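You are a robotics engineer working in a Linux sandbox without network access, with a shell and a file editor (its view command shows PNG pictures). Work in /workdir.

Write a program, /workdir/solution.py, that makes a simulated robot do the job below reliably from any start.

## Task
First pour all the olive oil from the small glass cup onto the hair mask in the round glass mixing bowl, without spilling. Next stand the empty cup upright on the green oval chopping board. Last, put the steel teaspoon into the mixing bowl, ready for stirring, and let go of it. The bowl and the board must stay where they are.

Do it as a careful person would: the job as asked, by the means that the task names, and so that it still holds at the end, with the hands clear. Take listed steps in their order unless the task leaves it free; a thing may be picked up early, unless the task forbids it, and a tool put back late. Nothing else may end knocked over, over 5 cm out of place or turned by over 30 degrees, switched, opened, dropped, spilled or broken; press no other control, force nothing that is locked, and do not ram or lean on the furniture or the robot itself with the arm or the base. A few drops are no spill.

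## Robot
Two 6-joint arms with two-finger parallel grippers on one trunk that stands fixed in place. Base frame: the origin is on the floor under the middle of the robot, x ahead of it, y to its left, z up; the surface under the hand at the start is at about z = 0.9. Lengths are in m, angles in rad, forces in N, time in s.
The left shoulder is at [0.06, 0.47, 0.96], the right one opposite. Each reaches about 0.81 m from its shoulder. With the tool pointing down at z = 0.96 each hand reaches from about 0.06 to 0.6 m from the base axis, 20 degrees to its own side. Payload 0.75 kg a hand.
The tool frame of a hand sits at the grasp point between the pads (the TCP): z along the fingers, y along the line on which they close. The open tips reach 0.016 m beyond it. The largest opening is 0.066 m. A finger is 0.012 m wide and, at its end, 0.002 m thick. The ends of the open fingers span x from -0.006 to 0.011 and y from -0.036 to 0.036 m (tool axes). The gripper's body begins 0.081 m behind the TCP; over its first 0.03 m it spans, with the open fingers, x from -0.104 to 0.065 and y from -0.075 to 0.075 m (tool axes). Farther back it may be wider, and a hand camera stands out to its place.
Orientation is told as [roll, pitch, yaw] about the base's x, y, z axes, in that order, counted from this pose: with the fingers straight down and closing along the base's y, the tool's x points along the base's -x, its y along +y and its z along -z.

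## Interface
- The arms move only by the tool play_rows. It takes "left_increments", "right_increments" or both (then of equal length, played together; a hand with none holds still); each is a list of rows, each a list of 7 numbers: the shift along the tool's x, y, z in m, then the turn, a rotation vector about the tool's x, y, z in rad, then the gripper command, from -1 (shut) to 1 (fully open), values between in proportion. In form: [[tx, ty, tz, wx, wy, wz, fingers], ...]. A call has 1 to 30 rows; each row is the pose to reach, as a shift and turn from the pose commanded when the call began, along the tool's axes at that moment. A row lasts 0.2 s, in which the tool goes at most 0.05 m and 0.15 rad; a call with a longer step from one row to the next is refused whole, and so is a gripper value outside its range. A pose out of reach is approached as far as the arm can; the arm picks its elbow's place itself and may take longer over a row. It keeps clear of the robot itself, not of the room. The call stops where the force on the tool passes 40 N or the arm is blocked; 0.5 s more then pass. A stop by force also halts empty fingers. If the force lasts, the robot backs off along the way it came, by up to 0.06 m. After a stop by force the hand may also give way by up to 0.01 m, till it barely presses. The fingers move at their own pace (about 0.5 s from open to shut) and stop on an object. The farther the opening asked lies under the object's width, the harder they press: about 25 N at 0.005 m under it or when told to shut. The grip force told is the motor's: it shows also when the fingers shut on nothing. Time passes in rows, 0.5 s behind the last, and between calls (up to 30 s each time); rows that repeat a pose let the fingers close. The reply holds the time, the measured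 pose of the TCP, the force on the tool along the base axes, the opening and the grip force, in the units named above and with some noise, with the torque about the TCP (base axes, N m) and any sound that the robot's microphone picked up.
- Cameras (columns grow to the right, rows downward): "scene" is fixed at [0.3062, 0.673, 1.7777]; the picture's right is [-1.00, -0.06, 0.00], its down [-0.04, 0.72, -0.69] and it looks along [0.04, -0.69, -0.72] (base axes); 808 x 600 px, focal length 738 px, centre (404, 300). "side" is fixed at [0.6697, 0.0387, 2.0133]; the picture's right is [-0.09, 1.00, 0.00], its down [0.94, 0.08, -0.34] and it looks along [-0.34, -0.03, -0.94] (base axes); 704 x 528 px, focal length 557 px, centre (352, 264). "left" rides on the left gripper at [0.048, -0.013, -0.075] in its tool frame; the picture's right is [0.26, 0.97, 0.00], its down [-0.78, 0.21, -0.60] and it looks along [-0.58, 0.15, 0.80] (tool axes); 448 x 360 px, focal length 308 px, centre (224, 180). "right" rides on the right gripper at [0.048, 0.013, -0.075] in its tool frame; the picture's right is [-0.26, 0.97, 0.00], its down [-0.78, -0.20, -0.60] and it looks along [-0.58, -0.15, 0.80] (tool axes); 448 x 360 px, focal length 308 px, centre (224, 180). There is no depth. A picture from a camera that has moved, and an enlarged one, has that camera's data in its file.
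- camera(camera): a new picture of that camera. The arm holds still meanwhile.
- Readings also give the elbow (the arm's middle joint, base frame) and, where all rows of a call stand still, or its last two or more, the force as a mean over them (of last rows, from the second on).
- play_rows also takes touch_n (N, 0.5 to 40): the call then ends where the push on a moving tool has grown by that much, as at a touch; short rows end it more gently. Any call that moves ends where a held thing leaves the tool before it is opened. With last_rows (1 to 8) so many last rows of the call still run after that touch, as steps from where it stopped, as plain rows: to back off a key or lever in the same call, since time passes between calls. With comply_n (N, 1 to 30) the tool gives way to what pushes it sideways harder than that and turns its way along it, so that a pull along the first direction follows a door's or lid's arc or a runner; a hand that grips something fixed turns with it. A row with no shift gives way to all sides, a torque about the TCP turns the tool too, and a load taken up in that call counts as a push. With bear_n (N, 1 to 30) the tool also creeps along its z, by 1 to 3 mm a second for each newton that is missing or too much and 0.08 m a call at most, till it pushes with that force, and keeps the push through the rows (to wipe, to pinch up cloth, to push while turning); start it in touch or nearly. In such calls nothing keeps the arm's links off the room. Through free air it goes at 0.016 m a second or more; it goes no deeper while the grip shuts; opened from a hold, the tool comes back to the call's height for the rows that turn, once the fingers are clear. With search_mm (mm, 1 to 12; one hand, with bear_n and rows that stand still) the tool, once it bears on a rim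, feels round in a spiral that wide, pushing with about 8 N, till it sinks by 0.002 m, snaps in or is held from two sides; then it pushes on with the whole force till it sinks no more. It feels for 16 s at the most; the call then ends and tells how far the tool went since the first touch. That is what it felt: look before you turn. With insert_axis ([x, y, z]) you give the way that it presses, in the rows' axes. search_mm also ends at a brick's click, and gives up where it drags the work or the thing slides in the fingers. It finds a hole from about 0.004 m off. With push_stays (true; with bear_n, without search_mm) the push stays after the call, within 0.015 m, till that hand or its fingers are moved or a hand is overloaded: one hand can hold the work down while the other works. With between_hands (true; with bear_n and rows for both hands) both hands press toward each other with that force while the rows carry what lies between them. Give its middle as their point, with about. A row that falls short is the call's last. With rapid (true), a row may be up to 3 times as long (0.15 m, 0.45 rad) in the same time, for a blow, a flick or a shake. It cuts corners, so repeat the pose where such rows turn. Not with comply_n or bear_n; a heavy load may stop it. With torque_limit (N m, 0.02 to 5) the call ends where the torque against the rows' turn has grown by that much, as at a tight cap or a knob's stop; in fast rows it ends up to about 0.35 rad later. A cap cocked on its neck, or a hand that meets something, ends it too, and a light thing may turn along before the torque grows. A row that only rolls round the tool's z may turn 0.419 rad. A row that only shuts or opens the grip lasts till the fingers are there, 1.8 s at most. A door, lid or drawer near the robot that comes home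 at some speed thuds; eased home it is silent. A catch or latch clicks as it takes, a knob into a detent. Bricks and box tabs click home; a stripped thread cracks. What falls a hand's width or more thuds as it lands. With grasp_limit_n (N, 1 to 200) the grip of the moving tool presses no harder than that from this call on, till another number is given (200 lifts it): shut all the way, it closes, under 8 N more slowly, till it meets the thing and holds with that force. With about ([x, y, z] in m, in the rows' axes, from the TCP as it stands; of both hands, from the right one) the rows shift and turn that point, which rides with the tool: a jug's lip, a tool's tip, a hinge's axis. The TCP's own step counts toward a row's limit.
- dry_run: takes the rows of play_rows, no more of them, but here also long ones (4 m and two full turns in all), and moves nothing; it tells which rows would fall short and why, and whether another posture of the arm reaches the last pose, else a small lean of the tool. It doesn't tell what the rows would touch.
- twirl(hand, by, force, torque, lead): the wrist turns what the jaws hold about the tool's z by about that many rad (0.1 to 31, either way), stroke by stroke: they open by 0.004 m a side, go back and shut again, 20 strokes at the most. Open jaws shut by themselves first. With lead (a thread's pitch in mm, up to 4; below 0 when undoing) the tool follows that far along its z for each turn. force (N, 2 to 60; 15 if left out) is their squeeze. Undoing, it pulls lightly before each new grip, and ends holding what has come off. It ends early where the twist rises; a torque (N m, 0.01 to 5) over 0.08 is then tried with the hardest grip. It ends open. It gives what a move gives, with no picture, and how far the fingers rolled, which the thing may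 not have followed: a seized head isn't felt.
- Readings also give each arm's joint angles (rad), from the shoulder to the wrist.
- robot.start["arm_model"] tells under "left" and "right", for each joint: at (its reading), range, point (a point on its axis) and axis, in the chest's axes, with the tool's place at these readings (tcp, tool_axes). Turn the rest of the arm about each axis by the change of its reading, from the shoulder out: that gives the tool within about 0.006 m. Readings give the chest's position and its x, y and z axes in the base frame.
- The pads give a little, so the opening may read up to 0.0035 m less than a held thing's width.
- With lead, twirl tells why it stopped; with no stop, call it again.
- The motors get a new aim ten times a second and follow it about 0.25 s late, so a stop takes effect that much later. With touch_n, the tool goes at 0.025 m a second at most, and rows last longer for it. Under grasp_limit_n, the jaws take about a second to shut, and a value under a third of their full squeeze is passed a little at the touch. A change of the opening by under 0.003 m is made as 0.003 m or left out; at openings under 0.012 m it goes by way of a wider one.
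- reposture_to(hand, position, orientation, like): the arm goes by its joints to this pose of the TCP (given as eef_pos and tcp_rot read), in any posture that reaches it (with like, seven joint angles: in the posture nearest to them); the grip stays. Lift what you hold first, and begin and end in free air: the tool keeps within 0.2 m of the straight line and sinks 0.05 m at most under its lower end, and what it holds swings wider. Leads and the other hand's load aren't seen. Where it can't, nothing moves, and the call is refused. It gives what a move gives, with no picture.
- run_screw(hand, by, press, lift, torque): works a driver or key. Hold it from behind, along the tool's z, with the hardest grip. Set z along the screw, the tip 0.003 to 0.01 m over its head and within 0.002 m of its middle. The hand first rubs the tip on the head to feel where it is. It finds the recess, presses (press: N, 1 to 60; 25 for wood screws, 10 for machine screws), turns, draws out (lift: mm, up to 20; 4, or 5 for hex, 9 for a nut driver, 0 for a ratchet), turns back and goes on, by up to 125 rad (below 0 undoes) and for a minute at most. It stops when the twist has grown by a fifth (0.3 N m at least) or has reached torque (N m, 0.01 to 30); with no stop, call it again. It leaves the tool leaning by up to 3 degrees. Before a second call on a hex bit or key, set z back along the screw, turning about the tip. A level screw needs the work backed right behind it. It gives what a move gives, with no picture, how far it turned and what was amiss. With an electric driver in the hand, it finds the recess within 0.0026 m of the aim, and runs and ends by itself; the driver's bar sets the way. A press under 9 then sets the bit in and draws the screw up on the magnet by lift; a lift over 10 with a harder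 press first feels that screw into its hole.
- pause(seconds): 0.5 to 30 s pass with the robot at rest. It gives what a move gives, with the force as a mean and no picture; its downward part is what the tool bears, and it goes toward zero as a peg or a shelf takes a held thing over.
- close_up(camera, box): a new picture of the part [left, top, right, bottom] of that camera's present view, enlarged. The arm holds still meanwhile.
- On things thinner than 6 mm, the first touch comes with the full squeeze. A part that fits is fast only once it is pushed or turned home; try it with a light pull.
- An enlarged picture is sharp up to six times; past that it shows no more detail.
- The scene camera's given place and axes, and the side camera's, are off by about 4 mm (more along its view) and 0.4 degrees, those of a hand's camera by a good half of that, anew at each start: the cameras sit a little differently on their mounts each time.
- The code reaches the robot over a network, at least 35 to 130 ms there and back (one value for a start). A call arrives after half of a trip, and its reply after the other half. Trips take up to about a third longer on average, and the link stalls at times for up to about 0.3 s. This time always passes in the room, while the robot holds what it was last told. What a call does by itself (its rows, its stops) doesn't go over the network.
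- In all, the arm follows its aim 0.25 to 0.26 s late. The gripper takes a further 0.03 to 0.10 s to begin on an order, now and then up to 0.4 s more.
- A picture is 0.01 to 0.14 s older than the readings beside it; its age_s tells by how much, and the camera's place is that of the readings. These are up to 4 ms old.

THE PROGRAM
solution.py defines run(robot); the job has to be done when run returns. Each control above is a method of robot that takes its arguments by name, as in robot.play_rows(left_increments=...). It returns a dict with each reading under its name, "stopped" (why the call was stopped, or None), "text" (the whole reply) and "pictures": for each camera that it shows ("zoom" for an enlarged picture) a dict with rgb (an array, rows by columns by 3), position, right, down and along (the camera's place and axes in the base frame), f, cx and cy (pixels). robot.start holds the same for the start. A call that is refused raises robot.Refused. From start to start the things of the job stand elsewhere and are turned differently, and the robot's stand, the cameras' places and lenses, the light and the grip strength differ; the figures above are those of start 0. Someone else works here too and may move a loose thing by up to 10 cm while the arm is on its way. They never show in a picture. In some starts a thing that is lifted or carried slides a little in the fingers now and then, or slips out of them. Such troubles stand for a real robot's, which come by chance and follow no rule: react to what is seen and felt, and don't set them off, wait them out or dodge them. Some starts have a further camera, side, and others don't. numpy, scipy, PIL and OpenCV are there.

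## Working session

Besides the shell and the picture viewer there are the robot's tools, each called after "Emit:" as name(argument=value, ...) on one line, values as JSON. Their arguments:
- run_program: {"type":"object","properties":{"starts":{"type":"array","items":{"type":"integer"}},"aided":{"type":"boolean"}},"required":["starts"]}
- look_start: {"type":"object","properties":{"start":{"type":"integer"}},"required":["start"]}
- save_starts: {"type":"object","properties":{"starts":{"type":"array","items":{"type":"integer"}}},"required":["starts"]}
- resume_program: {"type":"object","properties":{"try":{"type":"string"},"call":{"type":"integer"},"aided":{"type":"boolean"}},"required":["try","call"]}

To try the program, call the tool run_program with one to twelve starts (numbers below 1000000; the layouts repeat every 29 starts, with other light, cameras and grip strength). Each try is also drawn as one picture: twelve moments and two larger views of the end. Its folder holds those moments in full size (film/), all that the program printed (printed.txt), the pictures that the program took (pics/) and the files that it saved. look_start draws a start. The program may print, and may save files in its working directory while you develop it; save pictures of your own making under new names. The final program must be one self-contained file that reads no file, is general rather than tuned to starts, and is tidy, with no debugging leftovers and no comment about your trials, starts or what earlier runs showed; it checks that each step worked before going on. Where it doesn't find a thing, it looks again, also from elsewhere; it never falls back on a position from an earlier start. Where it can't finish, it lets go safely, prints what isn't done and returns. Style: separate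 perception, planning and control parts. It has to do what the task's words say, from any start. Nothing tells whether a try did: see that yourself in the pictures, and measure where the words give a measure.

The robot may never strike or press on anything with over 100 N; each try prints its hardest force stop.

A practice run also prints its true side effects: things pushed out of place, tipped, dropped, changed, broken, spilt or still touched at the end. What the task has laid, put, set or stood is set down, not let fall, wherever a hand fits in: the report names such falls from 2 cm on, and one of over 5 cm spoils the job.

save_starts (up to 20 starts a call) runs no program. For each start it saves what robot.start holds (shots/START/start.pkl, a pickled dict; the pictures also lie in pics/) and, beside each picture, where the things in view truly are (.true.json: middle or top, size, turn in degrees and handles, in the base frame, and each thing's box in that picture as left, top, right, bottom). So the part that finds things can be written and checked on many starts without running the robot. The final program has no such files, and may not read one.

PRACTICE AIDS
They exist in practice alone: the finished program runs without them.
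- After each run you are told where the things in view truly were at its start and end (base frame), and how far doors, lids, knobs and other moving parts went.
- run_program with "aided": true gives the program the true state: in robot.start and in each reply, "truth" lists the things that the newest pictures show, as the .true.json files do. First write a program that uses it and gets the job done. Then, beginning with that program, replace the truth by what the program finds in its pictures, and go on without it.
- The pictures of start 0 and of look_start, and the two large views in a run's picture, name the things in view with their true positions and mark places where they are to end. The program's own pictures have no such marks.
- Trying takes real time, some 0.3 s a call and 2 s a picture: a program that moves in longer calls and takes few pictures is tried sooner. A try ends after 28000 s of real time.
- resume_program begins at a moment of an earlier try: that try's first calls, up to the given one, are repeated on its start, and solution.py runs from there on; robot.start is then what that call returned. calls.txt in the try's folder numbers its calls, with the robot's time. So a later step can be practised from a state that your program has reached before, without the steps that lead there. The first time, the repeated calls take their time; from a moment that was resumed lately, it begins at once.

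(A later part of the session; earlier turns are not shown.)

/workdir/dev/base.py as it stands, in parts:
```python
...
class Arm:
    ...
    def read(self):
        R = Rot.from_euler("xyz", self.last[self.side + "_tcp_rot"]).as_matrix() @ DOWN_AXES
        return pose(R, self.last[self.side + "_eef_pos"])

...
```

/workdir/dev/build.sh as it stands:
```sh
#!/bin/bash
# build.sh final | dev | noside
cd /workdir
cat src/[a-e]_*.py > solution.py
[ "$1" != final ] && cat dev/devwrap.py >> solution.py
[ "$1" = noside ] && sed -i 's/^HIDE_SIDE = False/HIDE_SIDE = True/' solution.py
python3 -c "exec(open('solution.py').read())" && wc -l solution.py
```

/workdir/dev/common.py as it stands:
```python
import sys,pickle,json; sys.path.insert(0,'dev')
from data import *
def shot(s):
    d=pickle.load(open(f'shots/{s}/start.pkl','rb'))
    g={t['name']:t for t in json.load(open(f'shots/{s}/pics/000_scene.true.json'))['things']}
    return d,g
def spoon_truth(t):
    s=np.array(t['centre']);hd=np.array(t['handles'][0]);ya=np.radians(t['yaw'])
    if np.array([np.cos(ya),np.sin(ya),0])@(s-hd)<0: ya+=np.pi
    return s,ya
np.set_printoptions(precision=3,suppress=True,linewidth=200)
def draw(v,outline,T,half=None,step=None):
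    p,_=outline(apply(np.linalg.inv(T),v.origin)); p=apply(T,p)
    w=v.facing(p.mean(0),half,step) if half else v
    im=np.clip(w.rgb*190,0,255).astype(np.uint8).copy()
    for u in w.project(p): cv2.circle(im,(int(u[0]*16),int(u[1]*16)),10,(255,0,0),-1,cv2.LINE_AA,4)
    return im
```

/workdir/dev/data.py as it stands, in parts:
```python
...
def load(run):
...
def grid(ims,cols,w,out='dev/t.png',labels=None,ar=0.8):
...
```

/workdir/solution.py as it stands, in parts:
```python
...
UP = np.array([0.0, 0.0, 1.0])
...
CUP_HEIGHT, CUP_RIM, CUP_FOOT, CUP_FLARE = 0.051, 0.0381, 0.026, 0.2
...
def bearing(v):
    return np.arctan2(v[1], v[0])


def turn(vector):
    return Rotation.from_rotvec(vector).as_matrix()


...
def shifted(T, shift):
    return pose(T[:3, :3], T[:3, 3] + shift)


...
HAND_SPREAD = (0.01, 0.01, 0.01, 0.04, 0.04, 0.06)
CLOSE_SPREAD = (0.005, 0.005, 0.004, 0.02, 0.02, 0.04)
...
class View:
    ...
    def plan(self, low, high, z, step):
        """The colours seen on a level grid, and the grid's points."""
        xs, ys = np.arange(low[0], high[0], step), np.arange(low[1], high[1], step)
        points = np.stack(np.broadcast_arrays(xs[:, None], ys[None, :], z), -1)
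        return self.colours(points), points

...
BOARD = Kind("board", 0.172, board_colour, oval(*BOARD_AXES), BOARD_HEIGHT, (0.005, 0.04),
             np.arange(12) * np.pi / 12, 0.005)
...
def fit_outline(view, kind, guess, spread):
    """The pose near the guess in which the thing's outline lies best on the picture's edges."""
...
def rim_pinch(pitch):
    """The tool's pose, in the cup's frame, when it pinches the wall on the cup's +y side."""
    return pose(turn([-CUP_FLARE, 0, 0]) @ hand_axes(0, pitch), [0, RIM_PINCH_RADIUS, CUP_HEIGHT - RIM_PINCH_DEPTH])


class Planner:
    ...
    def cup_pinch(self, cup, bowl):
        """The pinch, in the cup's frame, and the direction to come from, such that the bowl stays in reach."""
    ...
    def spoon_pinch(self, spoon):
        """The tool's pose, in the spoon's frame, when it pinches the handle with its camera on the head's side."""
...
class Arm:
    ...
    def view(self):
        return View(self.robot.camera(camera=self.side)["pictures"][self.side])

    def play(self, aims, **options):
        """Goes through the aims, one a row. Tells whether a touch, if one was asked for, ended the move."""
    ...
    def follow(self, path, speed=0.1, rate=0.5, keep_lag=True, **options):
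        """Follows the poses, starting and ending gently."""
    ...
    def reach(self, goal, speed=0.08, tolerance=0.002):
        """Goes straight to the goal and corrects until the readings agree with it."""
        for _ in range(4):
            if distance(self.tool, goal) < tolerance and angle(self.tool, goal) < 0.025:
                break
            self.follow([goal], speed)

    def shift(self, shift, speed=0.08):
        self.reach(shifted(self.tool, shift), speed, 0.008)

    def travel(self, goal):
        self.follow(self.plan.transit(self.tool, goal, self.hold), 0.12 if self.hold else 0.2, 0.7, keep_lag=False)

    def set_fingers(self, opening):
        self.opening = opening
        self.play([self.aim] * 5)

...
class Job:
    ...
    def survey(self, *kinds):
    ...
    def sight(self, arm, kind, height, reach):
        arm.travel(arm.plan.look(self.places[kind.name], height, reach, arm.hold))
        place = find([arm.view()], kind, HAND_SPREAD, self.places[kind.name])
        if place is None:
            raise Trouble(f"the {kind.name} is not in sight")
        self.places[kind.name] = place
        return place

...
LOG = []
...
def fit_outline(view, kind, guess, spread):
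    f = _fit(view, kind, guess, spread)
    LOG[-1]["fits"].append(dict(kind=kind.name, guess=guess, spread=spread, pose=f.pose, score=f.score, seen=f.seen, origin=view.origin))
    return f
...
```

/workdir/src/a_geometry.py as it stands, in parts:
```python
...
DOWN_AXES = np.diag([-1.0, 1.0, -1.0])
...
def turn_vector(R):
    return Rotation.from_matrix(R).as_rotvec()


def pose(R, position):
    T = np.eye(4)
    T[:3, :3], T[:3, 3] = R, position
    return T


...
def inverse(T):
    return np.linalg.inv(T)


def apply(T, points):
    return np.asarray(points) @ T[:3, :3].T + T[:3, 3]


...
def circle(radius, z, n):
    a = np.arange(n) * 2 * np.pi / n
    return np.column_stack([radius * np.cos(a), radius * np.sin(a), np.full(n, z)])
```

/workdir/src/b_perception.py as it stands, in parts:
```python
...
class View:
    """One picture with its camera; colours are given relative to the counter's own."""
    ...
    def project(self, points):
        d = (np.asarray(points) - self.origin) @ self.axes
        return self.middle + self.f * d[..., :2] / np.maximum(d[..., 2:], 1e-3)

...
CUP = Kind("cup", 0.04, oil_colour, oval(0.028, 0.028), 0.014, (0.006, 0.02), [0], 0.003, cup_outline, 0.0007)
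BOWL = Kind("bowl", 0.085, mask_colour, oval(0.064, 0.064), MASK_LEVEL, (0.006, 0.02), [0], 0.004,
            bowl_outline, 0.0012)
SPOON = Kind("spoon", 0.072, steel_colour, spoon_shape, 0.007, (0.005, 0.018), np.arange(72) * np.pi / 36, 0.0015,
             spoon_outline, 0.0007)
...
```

```bash
cd /workdir; cat > dev/rep.py <<'E'
import sys
for f in 'a_geometry b_perception c_planning'.split(): exec(open(f'src/{f}.py').read())
exec(open('dev/common.py').read())
NAMES={'cup':'small glass cup','bowl':'glass mixing bowl','board':'oval chopping board','spoon':'teaspoon'}
def tool(r,side): return pose(Rotation.from_euler('xyz',r[side+'_tcp_rot']).as_matrix()@DOWN_AXES,r[side+'_eef_pos'])
def mm(v): return '['+' '.join('%d'%round(x*1000) for x in v)+']'
def tr(e,k):
    for t in e.get('truth',[]) or []:
        if t['name']==NAMES[k]: return t
def where(e): return '>'.join(w.split(':')[0] for w in e['where'] if w.split(':')[0] not in('run','play','_p','follow','view','f','<listcomp>','attempt','fixed_views'))
if __name__=='__main__':
    run=sys.argv[1]; lo,hi=(int(sys.argv[2]),int(sys.argv[3])) if len(sys.argv)>2 else (0,9999)
    L=pickle.load(open(f'runs/{run}/log.pkl','rb'))
    for i,e in enumerate(L):
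        if not lo<=i<=hi: continue
        o=f"{i} {where(e)[-34:]} {e['kw'].get('camera','')}"
        if 'side' in e:
            s=e['side']; T=tool(e,s); o+=f" t{e['t']:.0f} {mm(T[:3,3])} lag{mm(e['aim'][:3,3]-T[:3,3])} w{e[s+'_grip_width']*1000:.1f} Fz{e[s+'_contact_force'][2]:.0f}"+(' STOP' if e['stopped'] else '')
            t=tr(e,'cup' if s=='left' else 'spoon')
            if t: o+=f" | {mm(t['centre'])} tilt {t['tilt']} z{mm(t['foot_top_z'])}"
        for f in e['fits']:
            if f['score']<.09 and len(e['fits'])>1: continue
            d=f['pose']@inverse(f['guess']); c={'cup':[0,0,.051],'bowl':[0,0,.07],'spoon':[0,0,0]}[f['kind']]
            o+=f" {{{f['kind']} {f['score']:.2f} {f['seen']:.2f} {mm(apply(f['pose'],c))} d{mm(apply(f['pose'],c)-apply(f['guess'],c))} r{np.degrees(turn_vector(d[:3,:3])).round().astype(int)}}}"
        print(o,*e['notes'])
E
python3 dev/rep.py 006_start2
```

```text
0  
1 survey scene
2 survey side {bowl 0.17 1.00 [410 -31 970] d[1 2 0] r[0 0 3]} {bowl 0.19 1.00 [407 -26 971] d[2 -1 1] r[ 0  0 -2]} {cup 0.18 1.00 [481 148 950] d[1 2 -1] r[0 0 0]} {cup 0.18 1.00 [478 153 953] d[-2 1 2] r[0 0 0]} {spoon 0.25 1.00 [328 -216 899] d[0 1 -1] r[0 0 0]} {spoon 0.21 1.00 [325 -214 901] d[1 0 1] r[0 0 1]} {spoon 0.14 1.00 [525 -550 901] d[1 -6 1] r[0 0 1]}
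3 pour_oil>sight>travel  t9 [344 67 1116] lag[-2 -1 2] w66.0 Fz-12 | [479 155 925] tilt 0 z[900 951]
4 pour_oil>sight left {bowl 0.19 0.99 [416 -14 966] d[4 -5 -4] r[ 2  0 -1]}
5 pour_oil>take_cup>sight>travel  t11 [422 195 1042] lag[-2 2 11] w36.0 Fz6 | [479 155 925] tilt 0 z[900 951]
6 pour_oil>take_cup>sight left {cup 0.25 0.84 [479 162 950] d[-2 -3 -1] r[ 3 -3 -3]}
7 pour_oil>take_cup>travel  t13 [472 234 1025] lag[-2 0 13] w36.0 Fz3 | [479 155 925] tilt 0 z[900 951]
8 pour_oil>take_cup>reach  t15 [484 215 1011] lag[-1 -2 -3] w36.0 Fz6 | [479 155 925] tilt 0 z[900 951]
9 pour_oil>take_cup>reach  t16 [484 212 992] lag[1 -1 0] w36.0 Fz-3 | [479 155 925] tilt 0 z[900 951]
10 pour_oil>take_cup>reach  t17 [484 212 994] lag[3 0 1] w36.0 Fz-6 | [479 155 925] tilt 0 z[900 951]
11 pour_oil>take_cup>reach  t17 [485 212 995] lag[3 1 2] w36.0 Fz2 | [479 155 925] tilt 0 z[900 951]
12 pour_oil>take_cup left {cup 0.22 0.55 [475 155 940] d[-5 -7 -10] r[ 1 -1  0]}
13 pour_oil>take_cup>reach  t20 [500 187 938] lag[-1 -2 -2] w36.0 Fz7 | [479 155 925] tilt 0 z[900 951]
14 pour_oil>take_cup>reach  t21 [496 184 935] lag[-1 -1 -3] w36.0 Fz8 | [479 155 925] tilt 0 z[900 951]
15 pour_oil>take_cup left {cup 0.28 0.44 [474 150 942] d[0 -5 2] r[ 0 -2  0]}
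16 pour_oil>take_cup>reach  t22 [495 181 934] lag[0 -3 0] w36.0 Fz4 | [479 155 925] tilt 0 z[900 951]
17 pour_oil>take_cup>reach  t23 [497 179 935] lag[-1 -2 2] w36.0 Fz3 | [479 155 925] tilt 0 z[900 951]
18 pour_oil>take_cup>reach  t24 [497 178 935] lag[-2 0 3] w36.0 Fz2 | [479 155 925] tilt 0 z[900 951]
19 pour_oil>take_cup>reach  t25 [496 179 934] lag[-2 0 6] w36.0 Fz-0 | [479 155 925] tilt 0 z[900 951]
20 pour_oil>take_cup>set_fingers  t26 [495 180 933] lag[-2 0 7] w3.7 Fz-1 | [479 156 928] tilt 8 z[896 961]
21 pour_oil>take_cup>shift>reach  t28 [491 181 956] lag[2 -2 24] w3.7 Fz-11 | [474 157 951] tilt 7 z[920 983]
22 pour_oil>take_cup>shift>reach  t30 [496 179 973] lag[2 -2 24] w3.7 Fz-12 | [479 154 968] tilt 8 z[936 1000]
23 pour_oil>take_cup>check_cup left {cup 0.28 0.43 [483 147 976] d[9 -3 -3] r[  0 -11   0]}
24 pour_oil  t34 [450 44 1076] lag[-1 0 2] w3.5 Fz2 | [423 27 1063] tilt 6 z[1032 1094]
25 pour_oil>reach  t35 [446 44 1053] lag[-1 1 3] w3.5 Fz8 | [418 28 1040] tilt 6 z[1009 1071]
26 pour_oil>check_cup left {cup 0.16 0.65 [430 14 1041] d[5 -3 -6] r[ 2 -1  0]}
27 pour_oil>survey scene
28 pour_oil>survey side {bowl 0.16 1.00 [410 -30 970] d[1 3 0] r[ 0  0 -3]} {bowl 0.18 0.88 [406 -27 971] d[1 2 1] r[ 0  0 -1]}
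29 pour_oil  t39 [440 38 1056] lag[-2 2 11] w3.5 Fz8 | [417 27 1029] tilt 24 z[983 1074]
30 pour_oil left
31 pour_oil  t42 [424 28 1075] lag[-1 3 1] w3.5 Fz5 | [411 25 1037] tilt 45 z[981 1092]
32 pour_oil left
33 pour_oil  t44 [406 18 1057] lag[0 1 4] w3.5 Fz1 | [404 26 1012] tilt 65 z[953 1071]
34 pour_oil left
35 pour_oil  t47 [388 1 1064] lag[-1 1 3] w3.5 Fz5 | [400 19 1019] tilt 84 z[965 1074]
36 pour_oil left
37 pour_oil  t49 [373 -9 1081] lag[-1 0 5] w3.5 Fz2 | [394 16 1040] tilt 100 z[984 1096]
38 pour_oil left
39 pour_oil 
40 pour_oil left
41 pour_oil>survey scene
42 pour_oil>survey side
43 pour_oil  t58 [441 39 1034] lag[0 2 28] w3.5 Fz-3 | [416 27 1010] tilt 21 z[966 1053]
44 stand_cup>survey scene
45 stand_cup>survey side
46 stand_cup>check_cup left {cup 0.18 0.62 [432 13 1012] d[4 1 -3] r[5 3 0]}
47 stand_cup  t65 [478 376 1043] lag[3 -1 2] w3.5 Fz-4 | [459 350 1048] tilt 19 z[1007 1090]
48 stand_cup>check_cup left {cup 0.19 0.68 [468 337 1042] d[-3 -5 -2] r[-3  3  0]}
49 stand_cup>reach  t68 [482 373 993] lag[1 -1 -4] w3.5 Fz6 | [464 348 997] tilt 17 z[957 1038]
50 stand_cup>reach  t69 [482 373 987] lag[0 -2 -5] w3.5 Fz6 | [463 348 991] tilt 17 z[951 1032]
51 stand_cup>touch_down  t73 [482 372 932] lag[-1 -1 0] w3.5 Fz-2 STOP | [466 347 936] tilt 17 z[896 977]
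52 stand_cup>touch_down  t74 [481 372 932] lag[0 -1 0] w3.5 Fz-3 STOP | [465 347 936] tilt 18 z[896 977]
53 stand_cup>set_fingers  t76 [481 373 932] lag[1 -1 1] w34.5 Fz-3 | [461 343 930] tilt 0 z[905 956]
54 stand_cup>shift>reach  t79 [474 396 983] lag[0 1 12] w34.5 Fz-10 | [461 343 930] tilt 0 z[905 956]
55 stand_cup>shift>reach  t80 [473 400 996] lag[0 1 11] w34.5 Fz-6 | [461 343 930] tilt 0 z[905 956]
56 stand_cup left
57 stand_cup>shift>reach  t81 [476 400 1035] lag[-2 0 11] w34.5 Fz-9 | [461 343 930] tilt 0 z[905 956]
58 stand_cup>travel  t84 [302 469 1154] lag[-2 1 7] w34.5 Fz-6 | [461 343 930] tilt 0 z[905 956]
59 put_spoon>survey scene
60 put_spoon>survey side {spoon 0.25 1.00 [328 -216 899] d[0 1 -1] r[0 0 0]} {spoon 0.21 1.00 [325 -214 901] d[1 0 1] r[0 0 1]} {spoon 0.14 1.00 [525 -550 900] d[1 -7 0] r[0 0 1]} {bowl 0.19 1.00 [410 -31 971] d[-3 2 1] r[0 0 1]} {bowl 0.20 1.00 [406 -26 973] d[-3 3 3] r[ 0  0 -2]}
61 put_spoon>sight>travel  t91 [266 -275 1022] lag[-1 0 3] w32.0 Fz6 | [326 -212 907] tilt 0 z[900 914]
62 put_spoon>sight right {spoon 0.12 1.00 [316 -208 891] d[1 7 -9] r[-2 -1  4]} {spoon 0.09 0.65 [239 -158 902] d[-4 3 2] r[ 2  0 -4]} {spoon 0.10 0.85 [359 -238 886] d[-16 18 -14] r[ 1  1 -2]}
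63 put_spoon>travel  t95 [284 -192 1014] lag[0 4 3] w32.0 Fz-7 | [326 -212 907] tilt 0 z[900 914]
64 put_spoon right {spoon 0.17 1.00 [322 -211 915] d[5 -3 24] r[ 4  3 -2]}
65 put_spoon>reach  t98 [338 -222 1000] lag[2 2 2] w32.0 Fz-6 | [326 -212 907] tilt 0 z[900 914]
66 put_spoon>reach  t100 [345 -220 959] lag[-2 -1 -3] w32.0 Fz7 | [326 -212 907] tilt 0 z[900 914]
67 put_spoon>reach  t100 [341 -224 952] lag[-2 -1 0] w32.0 Fz4 | [326 -212 907] tilt 0 z[900 914]
68 put_spoon>reach  t101 [340 -225 952] lag[-1 0 2] w32.0 Fz0 | [326 -212 907] tilt 0 z[900 914]
69 put_spoon>reach  t102 [340 -225 952] lag[0 2 4] w32.0 Fz-1 | [326 -212 907] tilt 0 z[900 914]
70 put_spoon right {spoon 0.20 0.61 [324 -212 911] d[3 -1 -4] r[0 0 0]}
71 put_spoon>reach  t104 [344 -224 947] lag[-1 0 -3] w32.0 Fz6 | [326 -212 907] tilt 0 z[900 914]
72 put_spoon>reach  t105 [343 -225 941] lag[-1 0 -4] w32.0 Fz7 | [326 -212 907] tilt 0 z[900 914]
73 put_spoon>touch_down  t106 [342 -227 938] lag[1 2 0] w32.0 Fz-4 STOP | [326 -212 907] tilt 0 z[900 914]
74 put_spoon>touch_down  t107 [342 -227 938] lag[0 2 0] w32.0 Fz0 STOP | [326 -212 907] tilt 0 z[900 914]
75 put_spoon right
76 put_spoon>set_fingers  t109 [342 -227 938] lag[0 2 -1] w0.0 Fz-3 | [326 -212 907] tilt 0 z[900 914]
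77 put_spoon right
78 put_spoon>shift>reach  t112 [343 -225 1026] lag[-1 0 11] w0.0 Fz-10 | [326 -212 907] tilt 0 z[900 914]
79 put_spoon>shift>reach  t113 [342 -226 1038] lag[-1 0 11] w0.0 Fz-11 | [326 -212 907] tilt 0 z[900 914]
80 put_spoon right
81 put_spoon>sight>travel  t117 [343 -107 1103] lag[2 3 1] w0.0 Fz-11 | [326 -212 907] tilt 0 z[900 914]
82 put_spoon>sight right {bowl 0.26 0.72 [404 -27 973] d[-24 10 3] r[-1 -1 -1]}
83 put_spoon>travel  t120 [416 -10 1087] lag[1 0 -6] w0.0 Fz8 | [326 -212 907] tilt 0 z[900 914]
84 put_spoon>reach  t122 [430 5 1010] lag[1 0 -5] w0.0 Fz7 | [326 -212 907] tilt 0 z[900 914]
85 put_spoon right {bowl 0.17 0.22 [409 -27 975] d[5 0 2] r[ 0  0 -1]}
86 put_spoon>reach  t125 [440 10 976] lag[3 3 2] w0.0 Fz1 | [326 -212 907] tilt 0 z[900 914]
87 put_spoon>reach  t126 [442 13 983] lag[2 3 2] w0.0 Fz-3 | [326 -212 907] tilt 0 z[900 914]
88 put_spoon right
89 put_spoon>set_fingers  t129 [442 14 983] lag[2 2 2] w24.0 Fz-0 | [326 -212 907] tilt 0 z[900 914]
90 put_spoon right
91 put_spoon>shift>reach  t132 [425 -10 1031] lag[-3 -2 19] w24.0 Fz-1 | [326 -212 907] tilt 0 z[900 914]
92 put_spoon>shift>reach  t133 [420 -14 1048] lag[-3 -2 18] w24.0 Fz4 | [326 -212 907] tilt 0 z[900 914]
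93 put_spoon right
94 put_spoon>shift>reach  t134 [419 -13 1082] lag[-2 -3 24] w24.0 Fz-10 | [326 -212 907] tilt 0 z[900 914]
95 put_spoon>travel  t139 [305 -470 1162] lag[-5 0 -1] w24.0 Fz10 | [326 -212 907] tilt 0 z[900 914]
```

View /workdir/runs/006_start2/film.png

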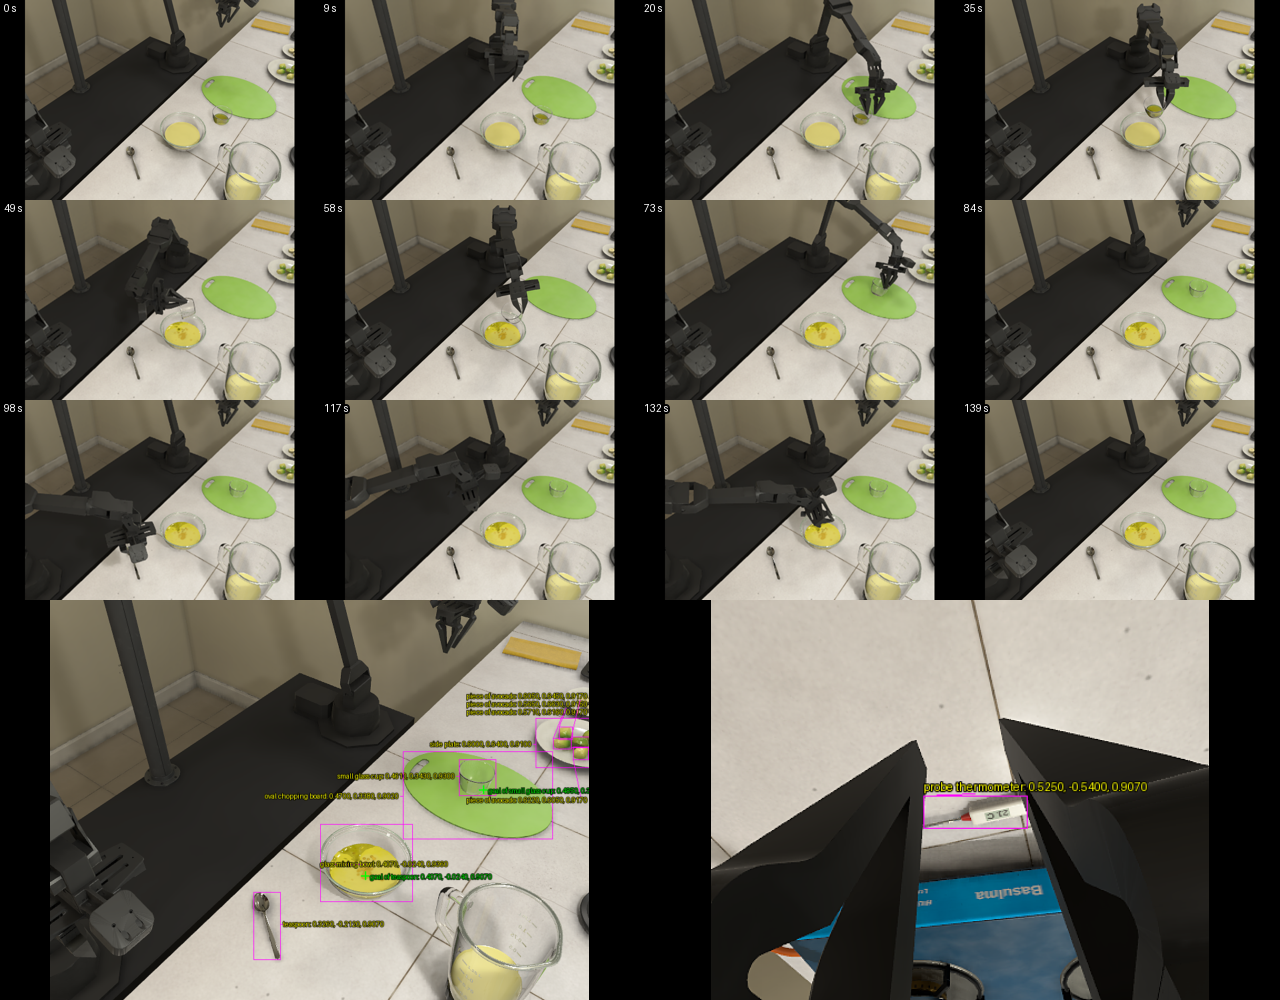

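```bash
cd /workdir; cat > dev/show.py <<'E'
import sys
exec(open('dev/rep.py').read().split("if __name__")[0])
KINDS={'cup':CUP,'bowl':BOWL,'spoon':SPOON}
# show.py cols width run:i,j,k run:...
ims=[];lab=[]
for a in sys.argv[3:]:
    run,idx=a.split(':'); L=load('runs/'+run)
    for i in map(int,idx.split(',')):
        e=L[i]
        for c,p in e['pictures'].items():
            v=View(p); im=p['rgb'].copy(); sc=''
            fits=[f for x in L[i:i+2] for f in x['fits'] if np.allclose(f['origin'],v.origin)] if c in('scene','side') else e['fits']
            for f in fits:
                if f['score']<.09 and len(fits)>1: continue
                pts,_=KINDS[f['kind']].outline(apply(inverse(f['pose']),v.origin)); sc+=' %.2f'%f['score']
                for u in v.project(apply(f['pose'],pts)):
                    if abs(u).max()<2000: cv2.circle(im,(int(u[0]*16),int(u[1]*16)),16,(255,0,0),-1,cv2.LINE_AA,4)
            if c in('scene','side'):
                u=v.project(np.array([.44,-.05,.95])).astype(int); im=im[max(0,u[1]-140):u[1]+140,max(0,u[0]-175):u[0]+175]
            ims.append(im); lab.append(f"{run[-7:]} {i}{sc}")
grid(ims,int(sys.argv[1]),int(sys.argv[2]),labels=lab)
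E
python3 dev/show.py 4 440 006_start2:12,15,23,26,30,34,40,46,48,62,64,70,75,77,85,88
```

```text
(no output)
```

View /workdir/dev/t.png

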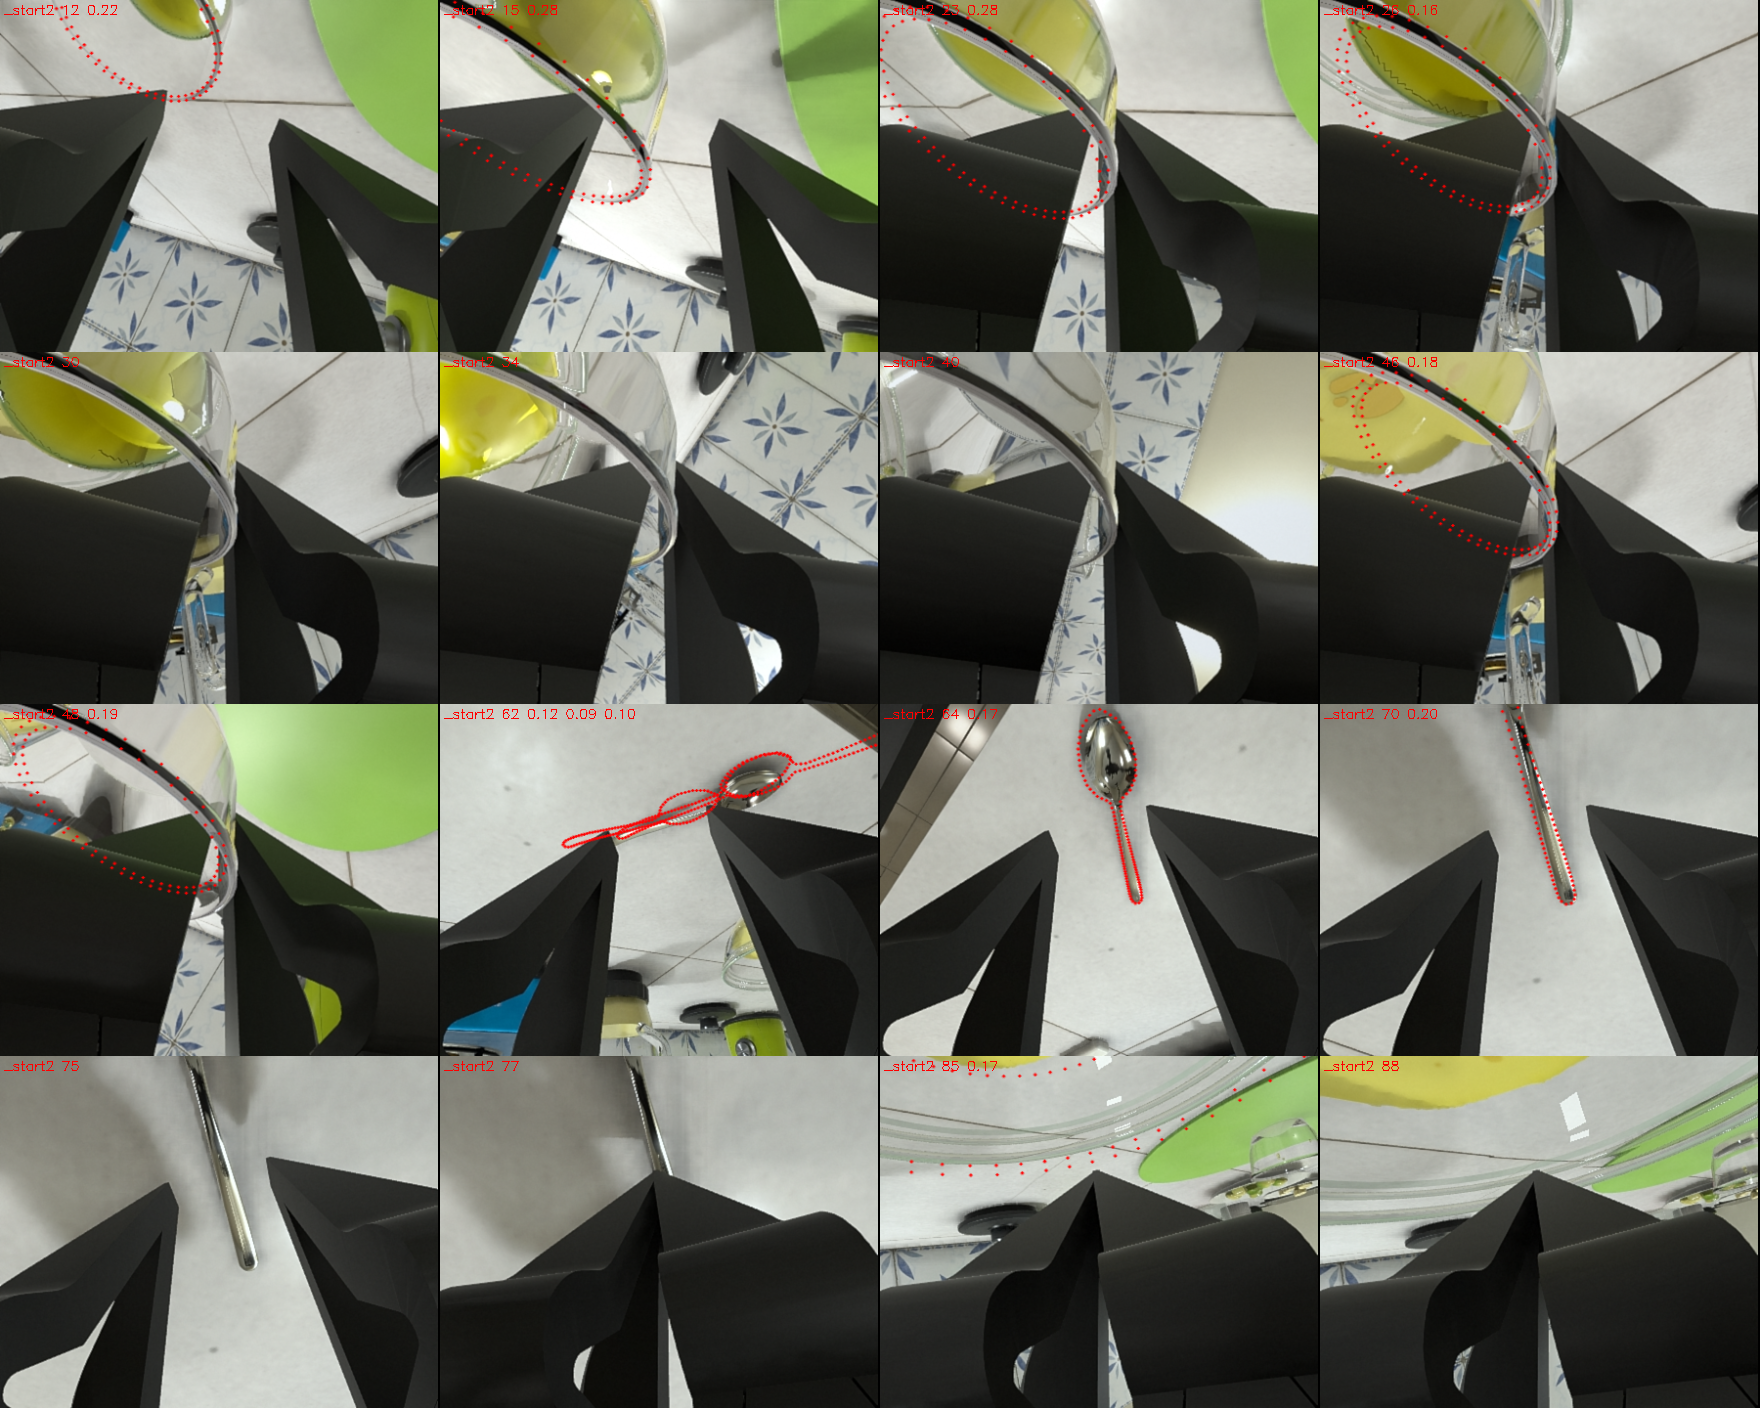

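```bash
cd /workdir; cat > dev/exp3.py <<'E'

def _run(robot):
    global CUP_FLARE, RIM_PINCH_DEPTH
    job = Job(robot); job.survey(BOWL, CUP, BOARD, SPOON); arm = job.left
    tr = lambda r, n: [t for t in r.get("truth", []) if t["name"] == n][0]
    arm.opening = .036
    cup = job.sight(arm, CUP, 0.04, 0.22)
    _, az = arm.plan.cup_pinch(cup, job.places["bowl"])
    cup = pose(turn(az * UP), apply(cup, CUP_HEIGHT * UP) - CUP_HEIGHT * UP)
    first = True
    for CUP_FLARE, pitch, RIM_PINCH_DEPTH in [(.2, 37, .007), (.06, 37, .007), (.06, 45, .007), (.2, 45, .007), (.13, 45, .002), (.13, 45, .012), (.13, 30, .007)]:
        pinch = rim_pinch(np.radians(pitch)); grasp = cup @ pinch
        if first: arm.travel(shifted(grasp, -0.1 * grasp[:3, 2] + 0.01 * UP)); first = False
        for back, spread in ((0.05, HAND_SPREAD), (0, CLOSE_SPREAD)):
            arm.reach(shifted(cup @ pinch, -back * grasp[:3, 2] + 0.2 * back * UP), 0.05)
            cup = fit_outline(arm.view(), CUP, cup, (*spread[:3], .01, .01, 0.001)).pose
        arm.reach(cup @ pinch, 0.03); T = arm.tool; arm.view()
        arm.set_fingers(0); a = tr(arm.reply, "small glass cup"); w = arm.width; arm.view()
        arm.shift(.025 * UP, .05); b = tr(arm.reply, "small glass cup"); arm.view(); i = len(LOG) - 1
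        arm.follow([pose(turn(.35 * cup[:3, 0]) @ arm.tool[:3, :3], arm.tool[:3, 3] + .02 * UP)]); c = tr(arm.reply, "small glass cup"); roll = np.degrees(turn_vector(arm.tool[:3, :3] @ T[:3, :3].T) @ cup[:3, 0])
        arm.follow([shifted(T, .02 * UP)]); arm.reach(T, .03, .004); arm.set_fingers(.036)
        print(CUP_FLARE, pitch, RIM_PINCH_DEPTH, "w", w, "tilt closed", a["tilt"], "lifted", b["tilt"], "rolled %.0f" % roll, c["tilt"], "pic", i)
    arm.shift(-0.06 * arm.tool[:3, 2] + .03 * UP); arm.travel(arm.home)
    arm = job.right; arm.opening = .032
    sp = tr(robot.start, "teaspoon"); spoon = job.places["spoon"]; pinch = arm.plan.spoon_pinch(spoon)
    arm.travel(shifted(spoon @ pinch, 0.11 * UP + 0.06 * spoon[:3, 0]))
    spoon = fit_outline(arm.view(), SPOON, spoon, HAND_SPREAD).pose
    spoon = pose(turn(bearing(spoon[:3, 0]) * UP), spoon[:3, 3])
    arm.reach(shifted(spoon @ pinch, 0.07 * UP), tolerance=0.01); arm.reach(shifted(spoon @ pinch, 0.025 * UP), 0.05)
    spoon = fit_outline(arm.view(), SPOON, spoon, CLOSE_SPREAD).pose
    G = spoon @ pinch
    for k in range(10):
        arm.play([shifted(arm.aim, -.002 * UP), shifted(arm.aim, -.004 * UP)])
        print("step z %.1f lag %.1f F" % (1000 * (arm.tool[2, 3] - G[2, 3]), 1000 * (arm.aim[2, 3] - arm.tool[2, 3])), arm.reply["right_contact_force"], end="; ")
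    print()
    arm.reach(shifted(G, .03 * UP))
    arm.play([arm.aim] * 15, bear_n=2); print(arm.reply["text"][-260:], (arm.tool[:3, 3] - G[:3, 3]) * 1000, arm.reply["right_contact_force"])
    arm.aim = arm.tool; arm.view(); arm.set_fingers(0); print("w", arm.width, (arm.tool[:3, 3] - G[:3, 3]) * 1000); arm.view(); arm.shift(.05 * UP); arm.view(); print("w", arm.width, tr(arm.reply, "teaspoon"))
E
dev/build.sh dev; cat dev/exp3.py >> solution.py
```

```text
848 solution.py
```

Emit:
run_program(starts=[2,7], aided=true)

```text
start 2: the program ran to its end; ended at 222 s after 183 calls; force stops 0; side effects: none; picture: runs/007_start2/film.png
truly, at the start (base frame, m): small glass cup middle [0.479, 0.155, 0.925], turned -63.0 degrees; glass mixing bowl middle [0.407, -0.024, 0.936], turned 85.0 degrees; green chopping board top [0.485, 0.34, 0.905], turned 0.0 degrees; teaspoon middle [0.326, -0.212, 0.907], turned 145.0 degrees; oval chopping board middle [0.47, 0.338, 0.902], turned 0.0 degrees; probe thermometer middle [0.525, -0.54, 0.907], turned -90.0 degrees; outer ring knob middle [0.591, -0.642, 0.958], turned to 0.0 degrees (shut 0.0, open 150.0); piece of avocado middle [0.571, 0.616, 0.917], turned -150.0 degrees; inner ring knob middle [0.621, -0.344, 0.958], turned to 0.0 degrees (shut 0.0, open 150.0); piece of avocado middle [0.565, 0.663, 0.915], turned -70.0 degrees; piece of avocado middle [0.622, 0.605, 0.917], turned 60.0 degrees; side plate middle [0.6, 0.64, 0.91], turned -90.0 degrees; piece of avocado middle [0.605, 0.645, 0.917], turned -15.0 degrees
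truly, at the end (base frame, m): small glass cup middle [0.489, 0.187, 0.926], turned -57.0 degrees; glass mixing bowl middle [0.407, -0.024, 0.936], turned 85.0 degrees; green chopping board top [0.485, 0.341, 0.905], turned 0.0 degrees; teaspoon middle [0.326, -0.212, 0.907], turned 145.0 degrees; inner ring knob middle [0.621, -0.344, 0.958], turned to 0.0 degrees (shut 0.0, open 150.0); probe thermometer middle [0.525, -0.54, 0.907], turned -90.0 degrees; oval chopping board middle [0.47, 0.339, 0.902], turned 0.0 degrees; blender jug middle [0.661, -0.117, 1.011], turned -15.0 degrees; piece of avocado middle [0.571, 0.616, 0.917], turned -150.0 degrees; piece of avocado middle [0.565, 0.663, 0.915], turned -70.0 degrees; piece of avocado middle [0.622, 0.605, 0.917], turned 60.0 degrees; side plate middle [0.6, 0.64, 0.91], turned -90.0 degrees; piece of avocado middle [0.605, 0.645, 0.917], turned -15.0 degrees; piece of avocado middle [0.614, 0.683, 0.919], turned 140.0 degrees
truly, parts that move: outer ring knob turns from 0 (shut) to 150 (open) degrees: 0 at the start, 0 to 0 on the way, 0 at the end; inner ring knob turns from 0 (shut) to 150 (open) degrees: 0 at the start, 0 to 0 on the way, 0 at the end; blender speed dial turns from 0 (shut) to 100 (open) degrees: 0 at the start, 0 to 0 on the way, 0 at the end
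0.2 37 0.007 w 0.0055 tilt closed 4 lifted 4 rolled 20 16 pic 22
0.06 37 0.007 w 0.0053 tilt closed 4 lifted 4 rolled 20 20 pic 46
0.06 45 0.007 w 0.0075 tilt closed 3 lifted 6 rolled 20 23 pic 66
0.2 45 0.007 w 0.0065 tilt closed 8 lifted 8 rolled 20 12 pic 91
0.13 45 0.002 w 0.0073 tilt closed 2 lifted 2 rolled 20 17 pic 110
0.13 45 0.012 w 0.008 tilt closed 14 lifted 13 rolled 20 20 pic 131
0.13 30 0.007 w 0.0043 tilt closed 3 lifted 4 rolled 20 22 pic 150
step z 26.2 lag -4.8 F [3.0, 1.8, 6.7]; step z 20.9 lag -3.5 F [1.6, 2.0, 7.1]; step z 16.4 lag -3.0 F [2.8, 1.8, 6.8]; step z 12.7 lag -3.3 F [2.4, 1.8, 6.5]; step z 9.3 lag -3.9 F [2.4, 3.7, 6.4]; step z 5.4 lag -4.0 F [3.1, 1.5, 6.5]; step z 2.0 lag -4.6 F [2.2, 1.7, 6.9]; step z -2.1 lag -4.5 F [3.1, 3.4, 12.1]; step z -2.1 lag -8.5 F [5.8, 6.8, 20.7]; step z -2.0 lag -12.6 F [2.0, 3.8, 26.9]; 
es: [0.702, 0.113, 0.0, 1.817, 0.009, 1.182, 1.304]
right_elbow: [0.1311, -0.4099, 1.2509]
right joints allow a turn about the tool's z of: [1.745, -4.363]
chest position: [0.0001, 0.0001, 0.9602]
chest axes: [[1.0, 0.0, 0.0], [0.0, 1.0, 0.0], [0.0, 0.0, 1.0]] [ 3.8993  2.9854 27.6888] [7.4, 5.7, 4.4]
w 0.0 [ 3.8993  2.9854 27.3888]
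w 0.0 {'name': 'teaspoon', 'centre': [0.326, -0.212, 0.907], 'size': [0.14, 0.029, 0.014], 'yaw': 145.0, 'tilt': 0, 'foot_top_z': [0.9, 0.914], 'handles': [[0.342, -0.223, 0.907]]}

start 7: the program ran to its end; ended at 221 s after 167 calls; force stops 0; side effects: none; picture: runs/007_start7/film.png
truly, at the start (base frame, m): small glass cup middle [0.438, 0.147, 0.925], turned -92.0 degrees; glass mixing bowl middle [0.47, 0.0, 0.936], turned -90.0 degrees; green chopping board top [0.485, 0.34, 0.905], turned 0.0 degrees; teaspoon middle [0.39, -0.15, 0.907], turned -21.0 degrees; oval chopping board middle [0.47, 0.338, 0.902], turned 0.0 degrees; probe thermometer middle [0.525, -0.54, 0.907], turned -90.0 degrees; piece of avocado middle [0.571, 0.616, 0.917], turned -150.0 degrees; outer ring knob middle [0.591, -0.642, 0.958], turned to 0.0 degrees (shut 0.0, open 150.0); inner ring knob middle [0.621, -0.344, 0.958], turned to 0.0 degrees (shut 0.0, open 150.0); piece of avocado middle [0.565, 0.663, 0.915], turned -70.0 degrees; piece of avocado middle [0.622, 0.605, 0.917], turned 60.0 degrees; side plate middle [0.6, 0.64, 0.91], turned -90.0 degrees; piece of avocado middle [0.605, 0.645, 0.917], turned -15.0 degrees; piece of avocado middle [0.614, 0.683, 0.919], turned 140.0 degrees
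truly, at the end (base frame, m): small glass cup middle [0.439, 0.184, 0.925], turned -68.0 degrees; glass mixing bowl middle [0.47, 0.0, 0.936], turned -90.0 degrees; green chopping board top [0.485, 0.34, 0.905], turned 0.0 degrees; teaspoon middle [0.39, -0.15, 0.907], turned -21.0 degrees; blender jug middle [0.661, -0.117, 1.011], turned -15.0 degrees; inner ring knob middle [0.621, -0.344, 0.958], turned to 0.0 degrees (shut 0.0, open 150.0); oval chopping board middle [0.47, 0.338, 0.902], turned 0.0 degrees; probe thermometer middle [0.525, -0.54, 0.907], turned -90.0 degrees; piece of avocado middle [0.571, 0.616, 0.917], turned -150.0 degrees; piece of avocado middle [0.622, 0.605, 0.917], turned 60.0 degrees; side plate middle [0.6, 0.64, 0.91], turned -90.0 degrees
truly, parts that move: outer ring knob turns from 0 (shut) to 150 (open) degrees: 0 at the start, 0 to 0 on the way, 0 at the end; inner ring knob turns from 0 (shut) to 150 (open) degrees: 0 at the start, 0 to 0 on the way, 0 at the end; blender speed dial turns from 0 (shut) to 100 (open) degrees: 0 at the start, 0 to 0 on the way, 0 at the end
0.2 37 0.007 w 0.0055 tilt closed 2 lifted 2 rolled 20 19 pic 19
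0.06 37 0.007 w 0.0039 tilt closed 1 lifted 3 rolled 20 23 pic 35
0.06 45 0.007 w 0.0068 tilt closed 2 lifted 3 rolled 20 23 pic 56
0.2 45 0.007 w 0.0062 tilt closed 5 lifted 4 rolled 20 18 pic 74
0.13 45 0.002 w 0.0055 tilt closed 4 lifted 4 rolled 20 17 pic 92
0.13 45 0.012 w 0.0081 tilt closed 8 lifted 8 rolled 20 18 pic 112
0.13 30 0.007 w 0.0042 tilt closed 2 lifted 2 rolled 20 19 pic 130
step z 28.0 lag -0.2 F [-5.5, -4.3, 2.4]; step z 26.0 lag -2.2 F [1.0, 0.0, 5.6]; step z 22.4 lag -2.6 F [3.6, 3.1, 6.2]; step z 17.8 lag -2.0 F [3.3, 2.9, 6.1]; step z 14.3 lag -2.5 F [2.7, 3.7, 6.8]; step z 10.6 lag -2.8 F [2.1, 3.5, 7.7]; step z 6.5 lag -2.7 F [2.7, 2.9, 7.1]; step z 2.6 lag -2.8 F [3.2, 3.2, 8.2]; step z 2.5 lag -6.7 F [6.8, 8.5, 17.6]; step z 2.6 lag -10.8 F [6.8, 5.3, 22.5]; 
s: [0.82, 0.33, 0.0, 1.538, -0.009, 1.251, -1.888]
right_elbow: [0.1649, -0.3581, 1.225]
right joints allow a turn about the tool's z of: [4.887, -1.047]
chest position: [-0.0001, -0.0002, 0.9599]
chest axes: [[1.0, 0.0, 0.0], [0.0, 1.0, 0.0], [0.0, 0.0, 1.0]] [ 0.7353  1.144  23.5552] [6.3, 7.9, 5.1]
w 0.0 [ 0.5353  0.844  23.0552]
w 0.0 {'name': 'teaspoon', 'centre': [0.39, -0.15, 0.907], 'size': [0.14, 0.029, 0.014], 'yaw': -21.0, 'tilt': 0, 'foot_top_z': [0.9, 0.914], 'handles': [[0.372, -0.143, 0.907]]}
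```

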